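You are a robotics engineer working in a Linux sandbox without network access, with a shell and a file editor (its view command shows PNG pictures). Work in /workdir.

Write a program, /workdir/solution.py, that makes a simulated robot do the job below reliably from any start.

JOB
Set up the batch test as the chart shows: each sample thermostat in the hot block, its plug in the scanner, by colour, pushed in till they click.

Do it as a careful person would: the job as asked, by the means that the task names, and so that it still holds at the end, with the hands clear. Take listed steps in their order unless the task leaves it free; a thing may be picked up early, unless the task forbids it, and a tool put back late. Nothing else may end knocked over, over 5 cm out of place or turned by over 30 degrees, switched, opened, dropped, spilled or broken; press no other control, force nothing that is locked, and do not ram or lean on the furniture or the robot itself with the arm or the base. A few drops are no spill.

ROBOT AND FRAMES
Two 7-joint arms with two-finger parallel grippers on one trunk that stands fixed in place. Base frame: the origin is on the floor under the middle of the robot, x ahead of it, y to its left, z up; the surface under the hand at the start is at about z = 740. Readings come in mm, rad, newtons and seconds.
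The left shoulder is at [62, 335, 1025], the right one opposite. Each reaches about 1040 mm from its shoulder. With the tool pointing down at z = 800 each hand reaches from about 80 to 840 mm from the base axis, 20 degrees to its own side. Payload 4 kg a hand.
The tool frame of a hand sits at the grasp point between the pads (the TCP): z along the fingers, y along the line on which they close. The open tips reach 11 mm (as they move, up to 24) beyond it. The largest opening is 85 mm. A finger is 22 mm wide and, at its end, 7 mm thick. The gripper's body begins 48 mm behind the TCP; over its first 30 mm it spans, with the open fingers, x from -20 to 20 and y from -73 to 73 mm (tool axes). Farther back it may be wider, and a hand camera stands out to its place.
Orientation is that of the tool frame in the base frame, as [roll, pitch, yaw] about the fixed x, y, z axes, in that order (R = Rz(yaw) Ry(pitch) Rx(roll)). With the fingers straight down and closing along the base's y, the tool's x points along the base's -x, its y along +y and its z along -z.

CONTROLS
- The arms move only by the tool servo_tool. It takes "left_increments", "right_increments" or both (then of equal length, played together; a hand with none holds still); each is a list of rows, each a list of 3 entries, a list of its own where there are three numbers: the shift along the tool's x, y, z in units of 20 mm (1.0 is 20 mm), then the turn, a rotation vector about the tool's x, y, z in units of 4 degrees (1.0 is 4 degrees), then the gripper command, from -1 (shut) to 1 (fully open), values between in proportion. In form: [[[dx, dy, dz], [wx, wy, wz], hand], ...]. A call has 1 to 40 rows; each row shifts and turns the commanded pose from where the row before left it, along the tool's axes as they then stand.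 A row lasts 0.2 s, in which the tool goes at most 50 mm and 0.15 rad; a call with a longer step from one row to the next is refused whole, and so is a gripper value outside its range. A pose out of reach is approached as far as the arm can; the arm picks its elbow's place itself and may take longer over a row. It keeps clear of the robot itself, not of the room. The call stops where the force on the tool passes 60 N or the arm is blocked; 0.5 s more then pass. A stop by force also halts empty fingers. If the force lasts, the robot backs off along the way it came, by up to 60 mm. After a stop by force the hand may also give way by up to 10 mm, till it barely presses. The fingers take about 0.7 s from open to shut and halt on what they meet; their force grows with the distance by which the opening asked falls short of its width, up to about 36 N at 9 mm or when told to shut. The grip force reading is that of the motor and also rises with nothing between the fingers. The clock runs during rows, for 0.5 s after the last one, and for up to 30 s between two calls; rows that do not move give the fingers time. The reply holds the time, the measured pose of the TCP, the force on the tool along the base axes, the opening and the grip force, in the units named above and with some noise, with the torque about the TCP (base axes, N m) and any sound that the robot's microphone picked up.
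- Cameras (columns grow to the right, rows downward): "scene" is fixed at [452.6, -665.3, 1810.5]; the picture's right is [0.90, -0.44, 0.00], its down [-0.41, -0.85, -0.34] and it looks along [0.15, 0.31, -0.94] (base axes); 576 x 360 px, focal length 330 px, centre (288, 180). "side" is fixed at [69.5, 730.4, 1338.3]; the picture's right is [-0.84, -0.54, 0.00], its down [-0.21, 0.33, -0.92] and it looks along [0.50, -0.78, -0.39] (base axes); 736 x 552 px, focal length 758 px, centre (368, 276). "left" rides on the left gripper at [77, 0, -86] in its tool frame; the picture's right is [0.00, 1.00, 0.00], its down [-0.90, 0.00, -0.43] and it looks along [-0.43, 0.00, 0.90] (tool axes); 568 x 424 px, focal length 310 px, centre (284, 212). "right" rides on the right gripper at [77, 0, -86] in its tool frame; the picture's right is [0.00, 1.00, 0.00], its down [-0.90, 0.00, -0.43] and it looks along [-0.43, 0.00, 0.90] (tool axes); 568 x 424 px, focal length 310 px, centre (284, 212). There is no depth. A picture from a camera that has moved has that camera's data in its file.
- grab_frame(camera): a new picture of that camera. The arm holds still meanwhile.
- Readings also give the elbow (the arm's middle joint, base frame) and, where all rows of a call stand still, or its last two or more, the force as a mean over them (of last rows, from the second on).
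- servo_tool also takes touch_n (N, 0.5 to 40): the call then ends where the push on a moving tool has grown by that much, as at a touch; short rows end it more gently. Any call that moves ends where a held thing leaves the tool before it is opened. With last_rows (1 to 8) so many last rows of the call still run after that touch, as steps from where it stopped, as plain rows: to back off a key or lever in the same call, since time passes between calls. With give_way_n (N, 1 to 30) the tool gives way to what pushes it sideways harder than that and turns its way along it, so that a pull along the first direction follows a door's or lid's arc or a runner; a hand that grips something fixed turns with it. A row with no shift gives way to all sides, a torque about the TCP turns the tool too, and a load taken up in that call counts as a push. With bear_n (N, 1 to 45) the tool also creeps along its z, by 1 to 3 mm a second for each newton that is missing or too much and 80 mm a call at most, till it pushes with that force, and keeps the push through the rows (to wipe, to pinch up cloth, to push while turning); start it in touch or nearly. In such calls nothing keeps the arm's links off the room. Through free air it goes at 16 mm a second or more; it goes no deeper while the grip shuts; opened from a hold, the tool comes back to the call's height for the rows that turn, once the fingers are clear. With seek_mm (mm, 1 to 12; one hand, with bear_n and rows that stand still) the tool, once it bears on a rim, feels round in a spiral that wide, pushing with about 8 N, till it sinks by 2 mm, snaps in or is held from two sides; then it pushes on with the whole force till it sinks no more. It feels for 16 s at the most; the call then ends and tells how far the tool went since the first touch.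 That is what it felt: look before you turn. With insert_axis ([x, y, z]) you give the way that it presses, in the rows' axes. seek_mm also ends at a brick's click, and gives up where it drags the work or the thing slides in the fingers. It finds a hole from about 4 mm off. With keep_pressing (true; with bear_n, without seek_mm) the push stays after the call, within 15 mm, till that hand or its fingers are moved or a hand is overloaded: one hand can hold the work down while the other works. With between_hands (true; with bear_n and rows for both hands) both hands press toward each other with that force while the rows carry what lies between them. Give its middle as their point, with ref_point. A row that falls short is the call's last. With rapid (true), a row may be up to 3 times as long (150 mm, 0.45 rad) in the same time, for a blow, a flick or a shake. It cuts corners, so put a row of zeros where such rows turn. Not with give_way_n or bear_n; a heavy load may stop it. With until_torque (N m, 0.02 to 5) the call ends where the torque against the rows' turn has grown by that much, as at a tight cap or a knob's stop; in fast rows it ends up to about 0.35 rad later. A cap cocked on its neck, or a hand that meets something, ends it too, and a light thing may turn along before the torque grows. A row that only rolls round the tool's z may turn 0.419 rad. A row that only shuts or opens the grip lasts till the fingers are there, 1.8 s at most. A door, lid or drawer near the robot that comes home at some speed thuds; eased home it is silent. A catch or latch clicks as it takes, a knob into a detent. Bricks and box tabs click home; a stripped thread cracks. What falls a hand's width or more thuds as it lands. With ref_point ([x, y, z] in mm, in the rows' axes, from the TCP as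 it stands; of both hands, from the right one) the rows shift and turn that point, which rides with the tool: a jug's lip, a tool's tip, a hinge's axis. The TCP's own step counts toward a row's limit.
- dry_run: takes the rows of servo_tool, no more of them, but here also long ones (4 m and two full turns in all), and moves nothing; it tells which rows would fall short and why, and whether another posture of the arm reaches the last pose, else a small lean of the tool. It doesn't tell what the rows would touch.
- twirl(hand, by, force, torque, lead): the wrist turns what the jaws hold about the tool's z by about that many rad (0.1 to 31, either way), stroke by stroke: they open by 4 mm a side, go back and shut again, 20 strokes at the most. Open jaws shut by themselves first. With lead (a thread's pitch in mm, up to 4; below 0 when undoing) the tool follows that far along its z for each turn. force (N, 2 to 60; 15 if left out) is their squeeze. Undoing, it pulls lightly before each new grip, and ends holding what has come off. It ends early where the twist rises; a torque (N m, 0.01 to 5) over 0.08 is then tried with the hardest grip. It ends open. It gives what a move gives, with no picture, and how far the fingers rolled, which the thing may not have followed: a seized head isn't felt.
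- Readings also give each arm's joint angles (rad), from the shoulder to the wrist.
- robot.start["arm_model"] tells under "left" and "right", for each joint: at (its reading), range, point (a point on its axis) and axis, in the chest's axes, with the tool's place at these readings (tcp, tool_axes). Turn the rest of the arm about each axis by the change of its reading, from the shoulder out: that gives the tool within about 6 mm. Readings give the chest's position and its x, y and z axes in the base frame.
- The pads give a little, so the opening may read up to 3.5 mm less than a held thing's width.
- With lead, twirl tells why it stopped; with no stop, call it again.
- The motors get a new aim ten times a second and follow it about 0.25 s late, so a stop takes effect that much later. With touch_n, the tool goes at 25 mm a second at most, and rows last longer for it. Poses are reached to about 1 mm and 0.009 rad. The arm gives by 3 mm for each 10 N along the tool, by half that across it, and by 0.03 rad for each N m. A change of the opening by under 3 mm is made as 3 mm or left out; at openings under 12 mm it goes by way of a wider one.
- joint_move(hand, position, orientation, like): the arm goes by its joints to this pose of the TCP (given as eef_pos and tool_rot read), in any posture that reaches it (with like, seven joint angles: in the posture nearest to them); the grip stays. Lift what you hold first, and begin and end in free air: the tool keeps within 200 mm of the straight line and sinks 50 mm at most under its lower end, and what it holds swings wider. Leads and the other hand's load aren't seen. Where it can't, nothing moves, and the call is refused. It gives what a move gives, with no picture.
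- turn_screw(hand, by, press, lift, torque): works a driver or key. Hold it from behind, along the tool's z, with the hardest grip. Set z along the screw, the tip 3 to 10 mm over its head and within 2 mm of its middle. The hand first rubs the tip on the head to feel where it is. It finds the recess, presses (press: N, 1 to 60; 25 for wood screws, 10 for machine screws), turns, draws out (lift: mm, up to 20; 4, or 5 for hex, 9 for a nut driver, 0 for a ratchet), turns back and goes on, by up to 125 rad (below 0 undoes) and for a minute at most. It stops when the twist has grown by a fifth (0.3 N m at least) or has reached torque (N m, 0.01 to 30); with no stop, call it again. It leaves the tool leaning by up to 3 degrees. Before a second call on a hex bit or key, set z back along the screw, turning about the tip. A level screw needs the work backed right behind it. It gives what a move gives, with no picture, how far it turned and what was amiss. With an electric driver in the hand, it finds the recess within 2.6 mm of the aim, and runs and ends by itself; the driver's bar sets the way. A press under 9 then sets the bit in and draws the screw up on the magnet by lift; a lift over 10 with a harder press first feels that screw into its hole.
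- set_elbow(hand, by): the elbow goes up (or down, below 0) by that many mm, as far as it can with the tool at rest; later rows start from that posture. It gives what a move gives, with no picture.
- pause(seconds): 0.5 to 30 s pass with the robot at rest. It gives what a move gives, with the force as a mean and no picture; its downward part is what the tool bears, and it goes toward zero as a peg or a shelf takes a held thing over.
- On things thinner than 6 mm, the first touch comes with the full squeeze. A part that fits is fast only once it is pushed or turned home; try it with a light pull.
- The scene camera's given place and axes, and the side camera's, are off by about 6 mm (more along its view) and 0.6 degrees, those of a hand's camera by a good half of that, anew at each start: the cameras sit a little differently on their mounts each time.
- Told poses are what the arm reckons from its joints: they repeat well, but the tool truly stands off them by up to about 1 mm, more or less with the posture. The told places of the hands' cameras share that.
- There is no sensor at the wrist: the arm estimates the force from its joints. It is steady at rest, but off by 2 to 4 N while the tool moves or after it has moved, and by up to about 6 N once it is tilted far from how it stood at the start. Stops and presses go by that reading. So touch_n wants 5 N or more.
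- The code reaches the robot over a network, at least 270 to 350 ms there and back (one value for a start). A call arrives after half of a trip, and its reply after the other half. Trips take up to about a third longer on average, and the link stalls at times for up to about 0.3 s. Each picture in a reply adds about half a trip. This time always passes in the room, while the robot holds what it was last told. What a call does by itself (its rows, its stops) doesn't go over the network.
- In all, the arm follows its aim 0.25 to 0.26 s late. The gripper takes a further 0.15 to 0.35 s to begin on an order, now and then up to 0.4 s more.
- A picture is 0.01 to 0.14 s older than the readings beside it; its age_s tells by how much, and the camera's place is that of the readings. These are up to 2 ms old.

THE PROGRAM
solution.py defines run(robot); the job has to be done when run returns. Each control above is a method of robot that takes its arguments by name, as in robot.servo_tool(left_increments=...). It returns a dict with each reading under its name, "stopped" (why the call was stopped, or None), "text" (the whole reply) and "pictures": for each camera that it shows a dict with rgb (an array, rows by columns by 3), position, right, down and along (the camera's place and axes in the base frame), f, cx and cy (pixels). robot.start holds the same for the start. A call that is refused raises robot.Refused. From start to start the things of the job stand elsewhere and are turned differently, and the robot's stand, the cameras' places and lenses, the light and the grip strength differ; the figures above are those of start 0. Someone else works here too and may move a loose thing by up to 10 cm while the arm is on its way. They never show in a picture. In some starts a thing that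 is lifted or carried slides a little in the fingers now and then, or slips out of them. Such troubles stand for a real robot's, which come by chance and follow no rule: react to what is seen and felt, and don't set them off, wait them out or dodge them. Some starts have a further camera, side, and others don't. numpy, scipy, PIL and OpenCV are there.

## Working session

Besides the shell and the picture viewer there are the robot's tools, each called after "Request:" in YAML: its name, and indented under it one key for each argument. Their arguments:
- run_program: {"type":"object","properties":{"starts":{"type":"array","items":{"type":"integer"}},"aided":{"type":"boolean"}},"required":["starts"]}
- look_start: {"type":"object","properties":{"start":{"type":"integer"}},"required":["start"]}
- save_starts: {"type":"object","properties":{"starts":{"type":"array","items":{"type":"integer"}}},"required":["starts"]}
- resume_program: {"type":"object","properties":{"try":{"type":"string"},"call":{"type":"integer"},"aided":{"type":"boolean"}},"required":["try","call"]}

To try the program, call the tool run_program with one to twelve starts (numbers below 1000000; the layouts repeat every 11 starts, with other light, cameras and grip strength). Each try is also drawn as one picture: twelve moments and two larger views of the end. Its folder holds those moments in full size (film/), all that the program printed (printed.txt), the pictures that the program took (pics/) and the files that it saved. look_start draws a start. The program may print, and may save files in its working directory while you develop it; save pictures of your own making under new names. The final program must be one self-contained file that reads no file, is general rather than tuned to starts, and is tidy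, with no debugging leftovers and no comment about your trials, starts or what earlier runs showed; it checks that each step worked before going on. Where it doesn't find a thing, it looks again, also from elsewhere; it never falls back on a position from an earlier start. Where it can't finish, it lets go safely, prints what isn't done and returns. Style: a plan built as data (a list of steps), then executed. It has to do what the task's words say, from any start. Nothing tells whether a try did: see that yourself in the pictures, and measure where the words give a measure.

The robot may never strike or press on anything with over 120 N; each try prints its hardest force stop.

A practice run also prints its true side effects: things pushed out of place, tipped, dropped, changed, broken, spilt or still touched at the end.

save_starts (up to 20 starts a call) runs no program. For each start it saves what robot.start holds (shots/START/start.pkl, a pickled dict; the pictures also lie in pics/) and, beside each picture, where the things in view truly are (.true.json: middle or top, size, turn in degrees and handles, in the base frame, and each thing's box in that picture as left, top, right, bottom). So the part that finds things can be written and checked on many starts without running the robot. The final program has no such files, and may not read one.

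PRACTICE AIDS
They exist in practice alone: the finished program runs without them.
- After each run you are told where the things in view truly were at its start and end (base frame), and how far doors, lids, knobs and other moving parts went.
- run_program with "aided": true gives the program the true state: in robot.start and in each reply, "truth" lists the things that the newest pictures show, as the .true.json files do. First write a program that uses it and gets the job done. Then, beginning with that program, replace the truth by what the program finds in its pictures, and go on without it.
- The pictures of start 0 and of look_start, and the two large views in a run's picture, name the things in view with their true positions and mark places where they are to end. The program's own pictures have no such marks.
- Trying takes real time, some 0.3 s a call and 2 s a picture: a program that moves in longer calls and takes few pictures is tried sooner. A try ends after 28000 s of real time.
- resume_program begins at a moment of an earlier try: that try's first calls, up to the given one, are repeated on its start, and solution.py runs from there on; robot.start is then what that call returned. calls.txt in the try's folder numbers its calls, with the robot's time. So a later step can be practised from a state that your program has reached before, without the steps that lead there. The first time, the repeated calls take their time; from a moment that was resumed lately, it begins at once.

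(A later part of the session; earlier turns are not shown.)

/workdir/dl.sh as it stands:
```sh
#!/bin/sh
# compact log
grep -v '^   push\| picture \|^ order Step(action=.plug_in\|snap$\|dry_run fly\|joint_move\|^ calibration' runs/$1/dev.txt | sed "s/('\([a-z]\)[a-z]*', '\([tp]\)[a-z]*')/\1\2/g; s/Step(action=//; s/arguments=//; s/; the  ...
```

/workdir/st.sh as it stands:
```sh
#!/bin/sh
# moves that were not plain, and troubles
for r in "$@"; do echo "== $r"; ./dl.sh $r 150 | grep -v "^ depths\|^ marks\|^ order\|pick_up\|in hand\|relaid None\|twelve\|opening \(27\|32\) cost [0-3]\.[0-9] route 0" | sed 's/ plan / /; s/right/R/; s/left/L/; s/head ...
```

Request:
run_program:
  starts: [33,34,35,36,37,38,39,40,41,42,43]

```text
start 33: the program ran to its end; ended at 857 s after 473 calls; force stops 0; side effects: none; picture: runs/021_start33/film.png
truly, at the start (base frame, mm): red test lead middle [530.0, 29.0, 741.0]; red sample thermostat middle [646.0, 3.0, 745.0], turned -113.0 degrees; red test plug middle [627.0, -36.0, 745.0], turned -113.0 degrees; orange test lead middle [686.0, -289.0, 742.0]; orange sample thermostat middle [691.0, -63.0, 745.0], turned -1.0 degrees; orange test plug middle [679.0, -515.0, 745.0], turned 178.0 degrees; yellow test lead middle [705.0, -2.0, 742.0]; yellow sample thermostat middle [819.0, 13.0, 745.0], turned -93.0 degrees; yellow test plug middle [815.0, -30.0, 745.0], turned -93.0 degrees; green test lead middle [597.0, -808.0, 742.0]; green sample thermostat middle [674.0, -718.0, 745.0], turned -51.0 degrees; green test plug middle [700.0, -754.0, 745.0], turned -52.0 degrees; blue test lead middle [584.0, -337.0, 742.0]; blue sample thermostat middle [569.0, -111.0, 745.0], turned 4.0 degrees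; blue test plug middle [599.0, -562.0, 745.0], turned -176.0 degrees; white test lead middle [564.0, -648.0, 742.0]
truly, at the end (base frame, mm): red test lead middle [657.0, -240.0, 765.0]; red sample thermostat middle [720.0, -90.0, 785.0], turned -89.0 degrees; red test plug middle [718.0, -380.0, 785.0], turned -90.0 degrees; orange test lead middle [636.0, -286.0, 754.0]; orange sample thermostat middle [720.0, -132.0, 785.0], turned -90.0 degrees; orange test plug middle [718.0, -418.0, 785.0], turned -90.0 degrees; yellow test lead middle [660.0, -323.0, 770.0]; yellow sample thermostat middle [720.0, -174.0, 785.0], turned -90.0 degrees; yellow test plug middle [718.0, -456.0, 785.0], turned -90.0 degrees; green test lead middle [641.0, -360.0, 760.0]; green sample thermostat middle [720.0, -216.0, 785.0], turned -90.0 degrees; green test plug middle [718.0, -494.0, 785.0], turned -90.0 degrees; blue test lead middle [633.0, -377.0, 754.0]; blue sample thermostat middle [720.0, -258.0, 785.0], turned -90.0 degrees; blue test plug middle [718.0, -532.0, 785.0], turned -90.0 degrees; white test lead middle [642.0, -436.0, 757.0]
All twelve ends are plugged in.

start 34: the program ran to its end; ended at 1307 s after 744 calls; force stops 0; side effects: none; picture: runs/021_start34/film.png
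truly, at the start (base frame, mm): red test lead middle [515.0, 223.0, 740.0]; red sample thermostat middle [633.0, 240.0, 745.0], turned -92.0 degrees; red test plug middle [629.0, 197.0, 745.0], turned -92.0 degrees; orange test lead middle [688.0, -82.0, 742.0]; orange sample thermostat middle [681.0, 144.0, 745.0], turned 2.0 degrees; orange test plug middle [694.0, -307.0, 745.0], turned -178.0 degrees; yellow test lead middle [559.0, 350.0, 742.0]; yellow sample thermostat middle [673.0, 361.0, 745.0], turned -95.0 degrees; yellow test plug middle [667.0, 317.0, 745.0], turned -95.0 degrees; green test lead middle [646.0, -565.0, 742.0]; green sample thermostat middle [723.0, -475.0, 745.0], turned -51.0 degrees; green test plug middle [749.0, -510.0, 745.0], turned -51.0 degrees; blue test lead middle [591.0, -74.0, 742.0]; blue sample thermostat middle [625.0, 150.0, 745.0], turned -9.0 degrees; blue test plug middle [556.0, -297.0, 745.0], turned 171.0 degrees; white test lead middle [665.0, -428.0, 742.0]
truly, at the end (base frame, mm): red test lead middle [623.0, -136.0, 754.0]; red sample thermostat middle [669.0, -117.0, 751.0], turned -17.0 degrees; red test plug middle [717.0, -131.0, 785.0], turned -88.0 degrees; orange test lead middle [656.0, -49.0, 753.0]; orange sample thermostat middle [720.0, 118.0, 785.0], turned -91.0 degrees; orange test plug middle [718.0, -168.0, 785.0], turned -90.0 degrees; yellow test lead middle [672.0, -69.0, 765.0]; yellow sample thermostat middle [720.0, 75.0, 785.0], turned -90.0 degrees; yellow test plug middle [717.0, -206.0, 785.0], turned -90.0 degrees; green test lead middle [655.0, -104.0, 764.0]; green sample thermostat middle [720.0, 34.0, 785.0], turned -91.0 degrees; green test plug middle [717.0, -244.0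, 785.0], turned -90.0 degrees; blue test lead middle [634.0, -127.0, 754.0]; blue sample thermostat middle [720.0, -8.0, 785.0], turned -90.0 degrees; blue test plug middle [718.0, -282.0, 785.0], turned -90.0 degrees; white test lead middle [662.0, -184.0, 763.0]
plug_in red thermostat: it is nowhere to be seen
plug_in red thermostat: it is nowhere to be seen
plug_in red thermostat: it is nowhere to be seen
plug_in red thermostat: it is nowhere to be seen
plug_in red thermostat: it is nowhere to be seen
plug_in red thermostat: it is nowhere to be seen
plug_in red thermostat: it is nowhere to be seen
Not done: red thermostat

start 35: the program ran to its end; ended at 934 s after 509 calls; force stops 0; side effects: none; picture: runs/021_start35/film.png
truly, at the start (base frame, mm): red test lead middle [589.0, -193.0, 742.0]; red sample thermostat middle [686.0, -262.0, 745.0], turned -136.0 degrees; red test plug middle [652.0, -291.0, 745.0], turned -136.0 degrees; orange test lead middle [402.0, -517.0, 742.0]; orange sample thermostat middle [582.0, -381.0, 745.0], turned -53.0 degrees; orange test plug middle [221.0, -653.0, 745.0], turned 127.0 degrees; yellow test lead middle [700.0, -199.0, 742.0]; yellow sample thermostat middle [762.0, -285.0, 745.0], turned -139.0 degrees; yellow test plug middle [727.0, -312.0, 745.0], turned -139.0 degrees; green test lead middle [47.0, -772.0, 742.0]; green sample thermostat middle [166.0, -774.0, 745.0], turned -101.0 degrees; green test plug middle [155.0, -816.0, 745.0], turned -102.0 degrees; blue test lead middle [387.0, -401.0, 742.0]; blue sample thermostat middle [520.0, -218.0, 745.0], turned -36.0 degrees; blue test plug middle [254.0, -583.0, 745.0], turned 144.0 degrees; white test lead middle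 [247.0, -796.0, 742.0]
truly, at the end (base frame, mm): red test lead middle [520.0, -430.0, 764.0]; red sample thermostat middle [658.0, -360.0, 785.0], turned -134.0 degrees; red test plug middle [451.0, -564.0, 785.0], turned -135.0 degrees; orange test lead middle [489.0, -472.0, 754.0]; orange sample thermostat middle [628.0, -390.0, 785.0], turned -135.0 degrees; orange test plug middle [424.0, -591.0, 785.0], turned -135.0 degrees; yellow test lead middle [465.0, -491.0, 764.0]; yellow sample thermostat middle [598.0, -420.0, 785.0], turned -135.0 degrees; yellow test plug middle [397.0, -618.0, 785.0], turned -135.0 degrees; green test lead middle [436.0, -507.0, 762.0]; green sample thermostat middle [569.0, -450.0, 785.0], turned -135.0 degrees; green test plug middle [370.0, -645.0, 785.0], turned -135.0 degrees; blue test lead middle [397.0, -504.0, 753.0]; blue sample thermostat middle [539.0, -479.0, 785.0], turned -135.0 degrees; blue test plug middle [343.0, -671.0, 785.0], turned -135.0 degrees; white test lead middle [378.0, -568.0, 765.0]
plug_in blue thermostat: it did not stay in its socket
All twelve ends are plugged in.

start 36: the program ran to its end; ended at 1039 s after 567 calls; force stops 0; side effects: none; picture: runs/021_start36/film.png
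truly, at the start (base frame, mm): red test lead middle [802.0, -247.0, 742.0]; red sample thermostat middle [892.0, -329.0, 745.0], turned -153.0 degrees; red test plug middle [852.0, -347.0, 745.0], turned -153.0 degrees; orange test lead middle [491.0, -441.0, 742.0]; orange sample thermostat middle [648.0, -279.0, 745.0], turned -44.0 degrees; orange test plug middle [333.0, -603.0, 745.0], turned 136.0 degrees; yellow test lead middle [765.0, -139.0, 742.0]; yellow sample thermostat middle [843.0, -223.0, 745.0], turned -148.0 degrees; yellow test plug middle [805.0, -245.0, 745.0], turned -148.0 degrees; green test lead middle [208.0, -795.0, 742.0]; green sample thermostat middle [321.0, -832.0, 745.0], turned -118.0 degrees; green test plug middle [298.0, -869.0, 745.0], turned -118.0 degrees; blue test lead middle [435.0, -386.0, 742.0]; blue sample thermostat middle [610.0, -242.0, 745.0], turned -50.0 degrees; blue test plug middle [261.0, -529.0, 745.0], turned 129.0 degrees; white test lead middle [287.0, -652.0, 742.0]
truly, at the end (base frame, mm): red test lead middle [598.0, -398.0, 803.0]; red sample thermostat middle [728.0, -290.0, 785.0], turned -133.0 degrees; red test plug middle [521.0, -493.0, 785.0], turned -135.0 degrees; orange test lead middle [540.0, -392.0, 755.0]; orange sample thermostat middle [699.0, -320.0, 785.0], turned -135.0 degrees; orange test plug middle [495.0, -520.0, 785.0], turned 35.0 degrees; yellow test lead middle [512.0, -400.0, 762.0]; yellow sample thermostat middle [669.0, -349.0, 785.0], turned -135.0 degrees; yellow test plug middle [468.0, -547.0, 785.0], turned -135.0 degrees; green test lead middle [498.0, -432.0, 763.0]; green sample thermostat middle [639.0, -379.0, 785.0], turned -135.0 degrees; green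 test plug middle [441.0, -574.0, 785.0], turned -135.0 degrees; blue test lead middle [472.0, -434.0, 753.0]; blue sample thermostat middle [610.0, -409.0, 785.0], turned -135.0 degrees; blue test plug middle [414.0, -601.0, 785.0], turned -135.0 degrees; white test lead middle [451.0, -498.0, 766.0]
plug_in red plug: carrying it: stopped in row 22 (right hand): the force on the tool changed by as much as was
INSPECT blue thermostat None
All twelve ends are plugged in.

start 37: the program ran to its end; ended at 1019 s after 522 calls; force stops 0; side effects: none; picture: runs/021_start37/film.png
truly, at the start (base frame, mm): red test lead middle [732.0, 305.0, 742.0]; red sample thermostat middle [830.0, 346.0, 745.0], turned -58.0 degrees; red test plug middle [852.0, 308.0, 745.0], turned -58.0 degrees; orange test lead middle [645.0, 6.0, 742.0]; orange sample thermostat middle [634.0, 228.0, 745.0], turned 0.0 degrees; orange test plug middle [660.0, -217.0, 745.0], turned -177.0 degrees; yellow test lead middle [624.0, 479.0, 742.0]; yellow sample thermostat middle [739.0, 477.0, 745.0], turned -102.0 degrees; yellow test plug middle [728.0, 435.0, 745.0], turned -102.0 degrees; green test lead middle [595.0, -422.0, 742.0]; green sample thermostat middle [706.0, -382.0, 745.0], turned -81.0 degrees; green test plug middle [711.0, -425.0, 745.0], turned -81.0 degrees; blue test lead middle [639.0, 7.0, 742.0]; blue sample thermostat middle [684.0, 229.0, 745.0], turned -12.0 degrees; blue test plug middle [591.0, -213.0, 745.0], turned 168.0 degrees; white test lead middle [663.0, -303.0, 742.0]
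truly, at the end (base frame, mm): red test lead middle [668.0, 112.0, 766.0]; red sample thermostat middle [720.0, 260.0, 785.0], turned -89.0 degrees; red test plug middle [717.0, -30.0, 785.0], turned -91.0 degrees; orange test lead middle [647.0, 52.0, 755.0]; orange sample thermostat middle [720.0, 218.0, 785.0], turned -90.0 degrees; orange test plug middle [717.0, -68.0, 785.0], turned 179.0 degrees; yellow test lead middle [669.0, 32.0, 763.0]; yellow sample thermostat middle [720.0, 175.0, 785.0], turned -90.0 degrees; yellow test plug middle [718.0, -106.0, 785.0], turned -90.0 degrees; green test lead middle [667.0, -2.0, 758.0]; green sample thermostat middle [720.0, 134.0, 785.0], turned -90.0 degrees; green test plug middle [718.0, -144.0, 785.0], turned -90.0 degrees; blue test lead middle [654.0, -15.0, 753.0]; blue sample thermostat middle [720.0, 92.0, 785.0], turned -90.0 degrees; blue test plug middle [717.0, -182.0, 785.0], turned -90.0 degrees; white test lead middle [667.0, -79.0, 762.0]
free red plug: moving it to a better place: stopped in row 3 (left hand): the force on the tool changed by as 
All twelve ends are plugged in.

start 38: the program ran to its end; ended at 920 s after 477 calls; force stops 0; side effects: none; picture: runs/021_start38/film.png
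truly, at the start (base frame, mm): red test lead middle [539.0, -195.0, 740.0]; red sample thermostat middle [643.0, -251.0, 746.0], turned -129.0 degrees; red test plug middle [615.0, -284.0, 745.0], turned -129.0 degrees; orange test lead middle [403.0, -466.0, 742.0]; orange sample thermostat middle [560.0, -304.0, 745.0], turned -44.0 degrees; orange test plug middle [246.0, -629.0, 745.0], turned 136.0 degrees; yellow test lead middle [723.0, -300.0, 742.0]; yellow sample thermostat middle [828.0, -347.0, 745.0], turned -125.0 degrees; yellow test plug middle [801.0, -382.0, 745.0], turned -125.0 degrees; green test lead middle [229.0, -821.0, 742.0]; green sample thermostat middle [318.0, -899.0, 745.0], turned -142.0 degrees; green test plug middle [282.0, -924.0, 745.0], turned -142.0 degrees; blue test lead middle [360.0, -446.0, 742.0]; blue sample thermostat middle [507.0, -273.0, 745.0], turned -40.0 degrees; blue test plug middle [214.0, -618.0, 745.0], turned 140.0 degrees; white test lead middle [185.0, -646.0, 742.0]
truly, at the end (base frame, mm): red test lead middle [498.0, -409.0, 758.0]; red sample thermostat middle [658.0, -361.0, 785.0], turned -134.0 degrees; red test plug middle [451.0, -564.0, 785.0], turned -135.0 degrees; orange test lead middle [463.0, -459.0, 754.0]; orange sample thermostat middle [628.0, -390.0, 785.0], turned -135.0 degrees; orange test plug middle [424.0, -591.0, 785.0], turned -135.0 degrees; yellow test lead middle [455.0, -480.0, 768.0]; yellow sample thermostat middle [598.0, -420.0, 785.0], turned -135.0 degrees; yellow test plug middle [397.0, -618.0, 785.0], turned -135.0 degrees; green test lead middle [425.0, -508.0, 769.0]; green sample thermostat middle [569.0, -450.0, 785.0], turned -135.0 degrees; green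 test plug middle [370.0, -644.0, 785.0], turned -135.0 degrees; blue test lead middle [385.0, -505.0, 753.0]; blue sample thermostat middle [539.0, -479.0, 785.0], turned -135.0 degrees; blue test plug middle [343.0, -671.0, 785.0], turned -135.0 degrees; white test lead middle [354.0, -557.0, 761.0]
plug_in white thermostat: moving it to a better place: stopped in row 3 (right hand): the force on the tool ch
plug_in yellow plug: moving it to a better place: stopped in row 4 (right hand): the force on the tool changed
All twelve ends are plugged in.

start 39: the program ran to its end; ended at 825 s after 433 calls; force stops 0; side effects: none; picture: runs/021_start39/film.png
truly, at the start (base frame, mm): red test lead middle [714.0, 287.0, 742.0]; red sample thermostat middle [808.0, 359.0, 745.0], turned -64.0 degrees; red test plug middle [826.0, 319.0, 745.0], turned -64.0 degrees; orange test lead middle [627.0, -80.0, 742.0]; orange sample thermostat middle [618.0, 146.0, 745.0], turned 2.0 degrees; orange test plug middle [636.0, -305.0, 745.0], turned -178.0 degrees; yellow test lead middle [642.0, 267.0, 742.0]; yellow sample thermostat middle [725.0, 347.0, 745.0], turned -57.0 degrees; yellow test plug middle [747.0, 309.0, 745.0], turned -57.0 degrees; green test lead middle [672.0, -429.0, 742.0]; green sample thermostat middle [787.0, -408.0, 745.0], turned -125.0 degrees; green test plug middle [760.0, -443.0, 745.0], turned -125.0 degrees; blue test lead middle [556.0, -74.0, 742.0]; blue sample thermostat middle [569.0, 152.0, 745.0], turned -3.0 degrees; blue test plug middle [544.0, -299.0, 745.0], turned 177.0 degrees; white test lead middle [624.0, -359.0, 742.0]
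truly, at the end (base frame, mm): red test lead middle [671.0, 65.0, 767.0]; red sample thermostat middle [720.0, 209.0, 785.0], turned -90.0 degrees; red test plug middle [718.0, -80.0, 785.0], turned -90.0 degrees; orange test lead middle [672.0, 12.0, 754.0]; orange sample thermostat middle [720.0, 168.0, 785.0], turned -90.0 degrees; orange test plug middle [718.0, -118.0, 785.0], turned -90.0 degrees; yellow test lead middle [672.0, -19.0, 760.0]; yellow sample thermostat middle [720.0, 126.0, 785.0], turned -90.0 degrees; yellow test plug middle [717.0, -156.0, 785.0], turned -90.0 degrees; green test lead middle [658.0, -56.0, 763.0]; green sample thermostat middle [720.0, 84.0, 785.0], turned -90.0 degrees; green test plug middle [718.0, -194.0, 785.0], turned -90.0 degrees; blue test lead middle [628.0, -87.0, 753.0]; blue sample thermostat middle [720.0, 42.0, 785.0], turned -90.0 degrees; blue test plug middle [717.0, -232.0, 785.0], turned -90.0 degrees; white test lead middle [665.0, -132.0, 762.0]
All twelve ends are plugged in.

start 40: the program ran to its end; ended at 872 s after 497 calls; force stops 0; side effects: none; picture: runs/021_start40/film.png
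truly, at the start (base frame, mm): red test lead middle [583.0, 283.0, 749.0]; red sample thermostat middle [672.0, 304.0, 745.0], turned -76.0 degrees; red test plug middle [681.0, 260.0, 745.0], turned -76.0 degrees; orange test lead middle [609.0, -53.0, 742.0]; orange sample thermostat middle [610.0, 173.0, 745.0], turned 0.0 degrees; orange test plug middle [607.0, -278.0, 745.0], turned 180.0 degrees; yellow test lead middle [500.0, 254.0, 737.0]; yellow sample thermostat middle [608.0, 292.0, 745.0], turned -81.0 degrees; yellow test plug middle [612.0, 248.0, 745.0], turned -81.0 degrees; green test lead middle [769.0, -346.0, 742.0]; green sample thermostat middle [883.0, -378.0, 745.0], turned -116.0 degrees; green test plug middle [862.0, -416.0, 745.0], turned -116.0 degrees; blue test lead middle [540.0, -69.0, 742.0]; blue sample thermostat middle [555.0, 156.0, 745.0], turned -4.0 degrees; blue test plug middle [524.0, -295.0, 745.0], turned 176.0 degrees; white test lead middle [663.0, -458.0, 742.0]
truly, at the end (base frame, mm): red test lead middle [645.0, 54.0, 758.0]; red sample thermostat middle [720.0, 210.0, 785.0], turned -89.0 degrees; red test plug middle [718.0, -80.0, 785.0], turned -91.0 degrees; orange test lead middle [669.0, 22.0, 754.0]; orange sample thermostat middle [720.0, 168.0, 785.0], turned -90.0 degrees; orange test plug middle [718.0, -118.0, 785.0], turned -90.0 degrees; yellow test lead middle [666.0, -21.0, 762.0]; yellow sample thermostat middle [720.0, 126.0, 785.0], turned -90.0 degrees; yellow test plug middle [718.0, -156.0, 785.0], turned -90.0 degrees; green test lead middle [667.0, -58.0, 762.0]; green sample thermostat middle [720.0, 84.0, 785.0], turned -90.0 degrees; green test plug middle [718.0, -194.0,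 785.0], turned -90.0 degrees; blue test lead middle [634.0, -110.0, 755.0]; blue sample thermostat middle [720.0, 42.0, 785.0], turned -90.0 degrees; blue test plug middle [718.0, -232.0, 785.0], turned -90.0 degrees; white test lead middle [666.0, -132.0, 764.0]
plug_in red plug: moving it to a better place: stopped in row 3 (left hand): the force on the tool changed by 
plug_in red plug: moving it to a better place: stopped in row 6 (left hand): the force on the tool changed by 
plug_in red plug: moving it to a better place: stopped in row 4 (left hand): the force on the tool changed by 
All twelve ends are plugged in.

start 41: the program ran to its end; ended at 1016 s after 552 calls; force stops 0; side effects: none; picture: runs/021_start41/film.png
truly, at the start (base frame, mm): red test lead middle [741.0, -212.0, 742.0]; red sample thermostat middle [842.0, -258.0, 745.0], turned -110.0 degrees; red test plug middle [825.0, -298.0, 745.0], turned -110.0 degrees; orange test lead middle [484.0, -419.0, 742.0]; orange sample thermostat middle [652.0, -271.0, 745.0], turned -46.0 degrees; orange test plug middle [330.0, -584.0, 745.0], turned 132.0 degrees; yellow test lead middle [946.0, -138.0, 742.0]; yellow sample thermostat middle [982.0, -247.0, 745.0], turned -172.0 degrees; yellow test plug middle [939.0, -251.0, 745.0], turned -172.0 degrees; green test lead middle [160.0, -622.0, 742.0]; green sample thermostat middle [258.0, -689.0, 745.0], turned -135.0 degrees; green test plug middle [226.0, -718.0, 745.0], turned -135.0 degrees; blue test lead middle [533.0, -371.0, 742.0]; blue sample thermostat middle [659.0, -185.0, 745.0], turned -35.0 degrees; blue test plug middle [408.0, -557.0, 745.0], turned 146.0 degrees; white test lead middle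 [275.0, -582.0, 742.0]
truly, at the end (base frame, mm): red test lead middle [580.0, -363.0, 761.0]; red sample thermostat middle [728.0, -290.0, 785.0], turned -135.0 degrees; red test plug middle [522.0, -493.0, 785.0], turned -135.0 degrees; orange test lead middle [538.0, -393.0, 755.0]; orange sample thermostat middle [699.0, -319.0, 785.0], turned -135.0 degrees; orange test plug middle [495.0, -520.0, 785.0], turned -135.0 degrees; yellow test lead middle [525.0, -405.0, 765.0]; yellow sample thermostat middle [669.0, -349.0, 785.0], turned -134.0 degrees; yellow test plug middle [468.0, -547.0, 785.0], turned -135.0 degrees; green test lead middle [508.0, -439.0, 771.0]; green sample thermostat middle [639.0, -379.0, 785.0], turned -135.0 degrees; green test plug middle [441.0, -574.0, 785.0], turned -135.0 degrees; blue test lead middle [473.0, -433.0, 754.0]; blue sample thermostat middle [610.0, -409.0, 785.0], turned -135.0 degrees; blue test plug middle [414.0, -601.0, 785.0], turned -135.0 degrees; white test lead middle [449.0, -495.0, 766.0]
plug_in white thermostat: moving it to a better place: stopped in row 3 (right hand): the force on the tool ch
plug_in yellow thermostat: the fingers shut to 0.0 mm on it
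All twelve ends are plugged in.

start 42: the program ran to its end; ended at 784 s after 450 calls; force stops 0; side effects: none; picture: runs/021_start42/film.png
truly, at the start (base frame, mm): red test lead middle [665.0, 351.0, 742.0]; red sample thermostat middle [783.0, 366.0, 745.0], turned -93.0 degrees; red test plug middle [778.0, 322.0, 745.0], turned -93.0 degrees; orange test lead middle [653.0, 62.0, 742.0]; orange sample thermostat middle [654.0, 288.0, 745.0], turned 0.0 degrees; orange test plug middle [651.0, -164.0, 745.0], turned 180.0 degrees; yellow test lead middle [578.0, 397.0, 742.0]; yellow sample thermostat middle [659.0, 479.0, 745.0], turned -56.0 degrees; yellow test plug middle [682.0, 441.0, 745.0], turned -56.0 degrees; green test lead middle [536.0, -381.0, 742.0]; green sample thermostat middle [655.0, -382.0, 745.0], turned -100.0 degrees; green test plug middle [643.0, -425.0, 745.0], turned -99.0 degrees; blue test lead middle [578.0, 14.0, 742.0]; blue sample thermostat middle [573.0, 240.0, 745.0], turned 1.0 degrees; blue test plug middle [582.0, -211.0, 745.0], turned -179.0 degrees; white test lead middle [526.0, -338.0, 742.0]
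truly, at the end (base frame, mm): red test lead middle [646.0, 114.0, 757.0]; red sample thermostat middle [720.0, 260.0, 785.0], turned -90.0 degrees; red test plug middle [718.0, -30.0, 785.0], turned -90.0 degrees; orange test lead middle [635.0, 67.0, 753.0]; orange sample thermostat middle [720.0, 218.0, 785.0], turned -90.0 degrees; orange test plug middle [718.0, -68.0, 785.0], turned -90.0 degrees; yellow test lead middle [662.0, 33.0, 768.0]; yellow sample thermostat middle [720.0, 175.0, 785.0], turned -90.0 degrees; yellow test plug middle [718.0, -106.0, 785.0], turned -90.0 degrees; green test lead middle [657.0, -2.0, 764.0]; green sample thermostat middle [720.0, 134.0, 785.0], turned -90.0 degrees; green test plug middle [718.0, -144.0, 785.0], turned -90.0 degrees; blue test lead middle [633.0, -28.0, 754.0]; blue sample thermostat middle [720.0, 92.0, 785.0], turned -90.0 degrees; blue test plug middle [717.0, -182.0, 785.0], turned -90.0 degrees; white test lead middle [641.0, -90.0, 758.0]
All twelve ends are plugged in.

start 43: the program ran to its end; ended at 844 s after 438 calls; force stops 0; side effects: none; picture: runs/021_start43/film.png
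truly, at the start (base frame, mm): red test lead middle [757.0, 309.0, 742.0]; red sample thermostat middle [874.0, 324.0, 745.0], turned -93.0 degrees; red test plug middle [870.0, 280.0, 745.0], turned -93.0 degrees; orange test lead middle [618.0, -9.0, 742.0]; orange sample thermostat middle [611.0, 217.0, 745.0], turned 2.0 degrees; orange test plug middle [626.0, -235.0, 745.0], turned -178.0 degrees; yellow test lead middle [605.0, 428.0, 742.0]; yellow sample thermostat middle [720.0, 426.0, 745.0], turned -102.0 degrees; yellow test plug middle [709.0, 383.0, 745.0], turned -102.0 degrees; green test lead middle [570.0, -379.0, 742.0]; green sample thermostat middle [679.0, -425.0, 745.0], turned -124.0 degrees; green test plug middle [653.0, -461.0, 745.0], turned -124.0 degrees; blue test lead middle [593.0, -84.0, 742.0]; blue sample thermostat middle [577.0, 141.0, 745.0], turned 4.0 degrees; blue test plug middle [609.0, -309.0, 745.0], turned -176.0 degrees; white test lead middle [666.0, -309.0, 742.0]
truly, at the end (base frame, mm): red test lead middle [668.0, 67.0, 767.0]; red sample thermostat middle [720.0, 210.0, 785.0], turned -90.0 degrees; red test plug middle [718.0, -80.0, 785.0], turned -90.0 degrees; orange test lead middle [643.0, 12.0, 753.0]; orange sample thermostat middle [720.0, 168.0, 785.0], turned -90.0 degrees; orange test plug middle [718.0, -118.0, 785.0], turned -90.0 degrees; yellow test lead middle [664.0, -17.0, 765.0]; yellow sample thermostat middle [720.0, 126.0, 785.0], turned -90.0 degrees; yellow test plug middle [718.0, -156.0, 785.0], turned -90.0 degrees; green test lead middle [661.0, -53.0, 763.0]; green sample thermostat middle [720.0, 84.0, 785.0], turned -90.0 degrees; green test plug middle [718.0, -194.0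, 785.0], turned -90.0 degrees; blue test lead middle [629.0, -86.0, 753.0]; blue sample thermostat middle [720.0, 42.0, 785.0], turned -90.0 degrees; blue test plug middle [718.0, -232.0, 785.0], turned -90.0 degrees; white test lead middle [670.0, -137.0, 766.0]
All twelve ends are plugged in.
```

```bash
cd /workdir && cp -r src src_v4; sed -i 's/\^ order\\|/^ order\\|^ pins {[^{]*} 0$\\|/' st.sh; ./st.sh 021_start34 021_start35 021_start36 021_start37 021_start38 021_start40 021_start41 | cut -c1-150
```

```text
== 021_start34
 ot L shift (-43+94j) hd 0 tilt 12 op 50 cost 0.5 route 1.91 [-147.+36.j]
 .64 dry_run line_up L hand would fall short: row 3, 4 (row 3: joint 7 at its end (1 is at the shoulder); short by 55.0 mm and 0.297 rad; another p
 .71 servo_tool L plug_in/perform/shift/relay/move 129.7 [633.1, 116.6, 785.6] 0.0 [1.0, -0.1, 1.0] stopped in row 8 (left hand): the held thing le
 relaid stopped in row 8 (L hand): the held thing left the tool 0.0 [ 1. -0.1 1. ]
plug_in orange thermostat: moving it to a better place: stopped in row 8 (L hand): the held thing left the tool
 op R shift (-30-369j) hd 3 tilt 12 op 50 cost 0.5 route 1.36 [-78.-342.j]
 op R home (-30-338j) hd -58 tilt 35 op 36 cost 8.5 route 0.28
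 rp R home (-90+147j) hd 50 tilt 30 op 36 cost 8.2 route 0.03
 rt L draw (-168-168j) hd -20 tilt 10 op 24 cost 0.6 route 1.33 [-140.-268.j]
 .380 servo_tool L plug_in/perform/draw/relay/move 668.4 [592.6, -203.8, 779.7] 2.0 [3.2, 2.0, 2.0] stopped in row 13 (left hand): the force on the
 relaid stopped in row 13 (L hand): the force on the tool changed by as much as was asked; the commanded pose now lies on the row's line, as far al
plug_in red thermostat: moving it to a better place: stopped in row 13 (L hand): the force on the tool changed by as much as was asked; the command
plug_in red thermostat: it is nowhere to be seen
 rt R draw (-123-192j) hd -159 tilt 10 op 24 cost 7.0 route 3.35 [-175.-42.j]
      7 plug_in red thermostat: it is nowhere to be seen
Not done: red thermostat
== 021_start35
 ot R home (-37+40j) hd 60 tilt 35 op 47 cost 8.5 route 0.00
 .83 servo_tool R plug_in/perform/home/insert/seek 148.2 [609.4, -373.4, 809.2] 18.1 [-2.1, 0.2, -2.7] stopped in row 3 (right hand): it sank
 .104 servo_tool R plug_in/push_from_behind/press/move 176.2 [604.1, -363.9, 801.8] 4.0 [-2.2, 1.0, -1.7] stopped in row 3 (right hand): the held 
 .132 servo_tool R plug_in/perform/home/insert/seek 237.2 [528.7, -473.4, 813.3] 18.1 [-2.9, -1.2, -0.7] stopped in row 3 (right hand): it sa
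plug_in blue thermostat: it did not stay in its socket
 .172 servo_tool R plug_in/perform/home/insert/press/move 289.8 [526.1, -466.7, 808.5] 18.1 [-3.4, 1.9, 0.6] stopped in row 2 (right hand): t
 yp R shift (13+193j) hd 125 tilt 12 op 50 cost 0.5 route 0.56 [6.+228.j]
== 021_start36
 op R shift (-64-402j) hd -0 tilt 12 op 50 cost 0.5 route 0.48 [-102.-400.j]
 wt R shift (54-431j) hd 95 tilt 35 op 50 cost 4.2 route 0.73 [52.-495.j]
 rt R draw (55+206j) hd -1 tilt 25 op 24 cost 1.0 route 4.83 [-140.+257.j]
 pinched anew 0.8
 rp R draw (-13+160j) hd 7 tilt 25 op 24 cost 1.1 route 2.60 [-175.+60.j]
 pinched anew 1.2
 .360 servo_tool R free/perform/draw/relay/move 693.6 [587.0, -205.0, 766.9] 1.2 [-0.4, 0.8, 0.4] stopped in row 5 (right hand): the force on the 
 .422 servo_tool R plug_in/push_from_behind/press/move 782.0 [704.7, -264.0, 802.1] 3.5 [-3.0, 0.8, 2.1] stopped in row 6 (right hand): the held t
 rp R home (-38+119j) hd 3 tilt 20 op 27 cost 8.8 route 0.00
 .440 servo_tool R plug_in/perform/home/carry/move 818.0 [452.6, -376.1, 825.0] 12.8 [5.0, 1.8, 1.2] stopped in row 22 (right hand): the forc
plug_in red plug: carrying it: stopped in row 22 (R hand): the force on the tool changed by as much as was asked; the commanded pose now lies on t
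 yt R shift (-65+53j) hd -19 tilt 12 op 50 cost 0.5 route 0.45 [-99.+69.j]
INSPECT blue thermostat None
== 021_start37
 bt R home (-35+76j) hd 57 tilt 35 op 47 cost 8.5 route 0.26
 .108 dry_run line_up R hand would fall short: row 2, 3, 4, 5 (row 2: joint 7 at its end (1 is at the shoulder); short by 43.0 mm and 0.262 rad; a
 op R shift (-63-379j) hd 3 tilt 12 op 50 cost 0.5 route 0.44 [-101.-377.j]
 rp L slide (132+156j) hd -45 tilt 45 op 0 cost 5.8 route 1.29 [172.+225.j]
 .231 servo_tool L free/perform/slide/relay/move 402.9 [844.4, 314.7, 775.4] 0.0 [2.4, 1.3, 0.5] stopped in row 3 (left hand): the force on the too
 relaid stopped in row 3 (L hand): the force on the tool changed by as much as was asked; the commanded pose now lies on the row's line, as far alo
free red plug: moving it to a better place: stopped in row 3 (L hand): the force on the tool changed by as much as was asked; the commanded pose no
 rp L draw (-15+133j) hd -40 tilt 25 op 34 cost 3.9 route 2.89 [-70.+333.j]
 yt L home (19+322j) hd -11 tilt 20 op 26 cost 5.0 route 0.00
 wt R draw (-57-435j) hd -0 tilt 10 op 24 cost 0.4 route 0.74 [-175.-435.j]
 wt R home (-46-438j) hd -3 tilt 20 op 26 cost 3.8 route 0.00
== 021_start38
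 wt R home (-47-356j) hd -4 tilt 15 op 32 cost 5.0 route 0.05
 wt R slide (-48-356j) hd 45 tilt 0 op 0 cost 0.2 route 2.11 [-74.-371.j]
 .265 servo_tool R plug_in/perform/slide/relay/move 474.4 [292.6, -647.9, 774.2] 0.0 [-0.6, 1.4, 2.7] stopped in row 3 (right hand): the force on 
 relaid stopped in row 3 (R hand): the force on the tool changed by as much as was asked; the commanded pose now lies on the row's line, as far al
plug_in white thermostat: moving it to a better place: stopped in row 3 (R hand): the force on the tool changed by as much as was asked; the comma
 wt R home (-49-356j) hd -4 tilt 15 op 26 cost 6.5 route 0.05
 wt R home (-49-357j) hd -4 tilt 15 op 26 cost 12.8 route 0.05
 yp R shift (118+192j) hd 99 tilt 12 op 50 cost 1.0 route 0.56 [118.+222.j]
 yp R slide (114+194j) hd 45 tilt 15 op 0 cost 2.1 route 0.56 [114.+224.j]
 .372 servo_tool R plug_in/perform/slide/relay/move 680.3 [809.4, -372.5, 777.0] 0.0 [-0.1, 1.3, 1.2] stopped in row 4 (right hand): the force on 
 relaid stopped in row 4 (R hand): the force on the tool changed by as much as was asked; the commanded pose now lies on the row's line, as far al
plug_in yellow plug: moving it to a better place: stopped in row 4 (R hand): the force on the tool changed by as much as was asked; the commanded 
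 yp R home (116+202j) hd 6 tilt 15 op 36 cost 6.5 route 0.00
== 021_start40
 pins {yt: set(), yp: {'red'}} 0
 pins {rt: {'yellow'}, rp: {'yellow'}} 0
 pins {yt: set(), yp: {'red'}} 1
 pins {yp: {'red'}} 1
 pins {rt: set(), rp: set()} 1
 rt L home (-48+200j) hd 14 tilt 20 op 32 cost 0.0 route 1.08
 pins {rp: set()} 1
 rp L slide (-38+157j) hd 45 tilt 0 op 0 cost 0.2 route 1.57 [-10.+205.j]
 .275 servo_tool L plug_in/perform/slide/relay/move 435.0 [677.4, 258.4, 775.0] 0.0 [0.9, 2.6, 0.0] stopped in row 3 (left hand): the force on the 
 relaid stopped in row 3 (L hand): the force on the tool changed by as much as was asked; the commanded pose now lies on the row's line, as far alo
plug_in red plug: moving it to a better place: stopped in row 3 (L hand): the force on the tool changed by as much as was asked; the commanded pose
 rp L draw (-115+192j) hd 3 tilt 10 op 24 cost 0.4 route 1.02 [-175.+342.j]
 .292 servo_tool L plug_in/perform/draw/relay/move 460.1 [604.6, 317.1, 780.5] 0.8 [1.9, -1.2, -0.5] stopped in row 6 (left hand): the force on the
 relaid stopped in row 6 (L hand): the force on the tool changed by as much as was asked; the commanded pose now lies on the row's line, as far alo
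plug_in red plug: moving it to a better place: stopped in row 6 (L hand): the force on the tool changed by as much as was asked; the commanded pose
 rp L slide (-13+161j) hd -0 tilt 0 op 0 cost 0.0 route 1.52 [-13.+191.j]
 .309 servo_tool L plug_in/perform/slide/relay/move 486.2 [703.9, 269.5, 775.0] 0.0 [0.4, 3.3, -0.1] stopped in row 4 (left hand): the force on the
 relaid stopped in row 4 (L hand): the force on the tool changed by as much as was asked; the commanded pose now lies on the row's line, as far alo
plug_in red plug: moving it to a better place: stopped in row 4 (L hand): the force on the tool changed by as much as was asked; the commanded pose
 pins {yp: set()} 2
== 021_start41
 bp R shift (-42-314j) hd 11 tilt 12 op 50 cost 0.5 route 0.59 [-98.-341.j]
 wt R slide (3-427j) hd -90 tilt 0 op 0 cost 0.4 route 1.02 [43.-496.j]
 .241 servo_tool R plug_in/perform/slide/relay/move 413.2 [355.0, -662.8, 773.7] 0.0 [-1.7, -1.1, 0.7] stopped in row 3 (right hand): the force on
 relaid stopped in row 3 (R hand): the force on the tool changed by as much as was asked; the commanded pose now lies on the row's line, as far al
plug_in white thermostat: moving it to a better place: stopped in row 3 (R hand): the force on the tool changed by as much as was asked; the comma
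 wt R shift (8-431j) hd 144 tilt 45 op 26 cost 3.3 route 0.85 [1.-516.j]
 rp R draw (-38+148j) hd -0 tilt 10 op 24 cost 0.4 route 0.94 [-175.+148.j]
 rp R home (-46+155j) hd 18 tilt 20 op 27 cost 10.5 route 0.00
 yt R draw (-21+413j) hd 56 tilt 40 op 24 cost 2.1 route 1.90 [-140.+213.j]
 pinched anew 0.7
 yt R home (39+308j) hd 78 tilt 30 op 60 cost 15.0 route 0.00
plug_in yellow thermostat: the fingers shut to 0.0 mm on it
 yt R home (38+310j) hd 43 tilt 25 op 26 cost 4.0 route 0.00
```

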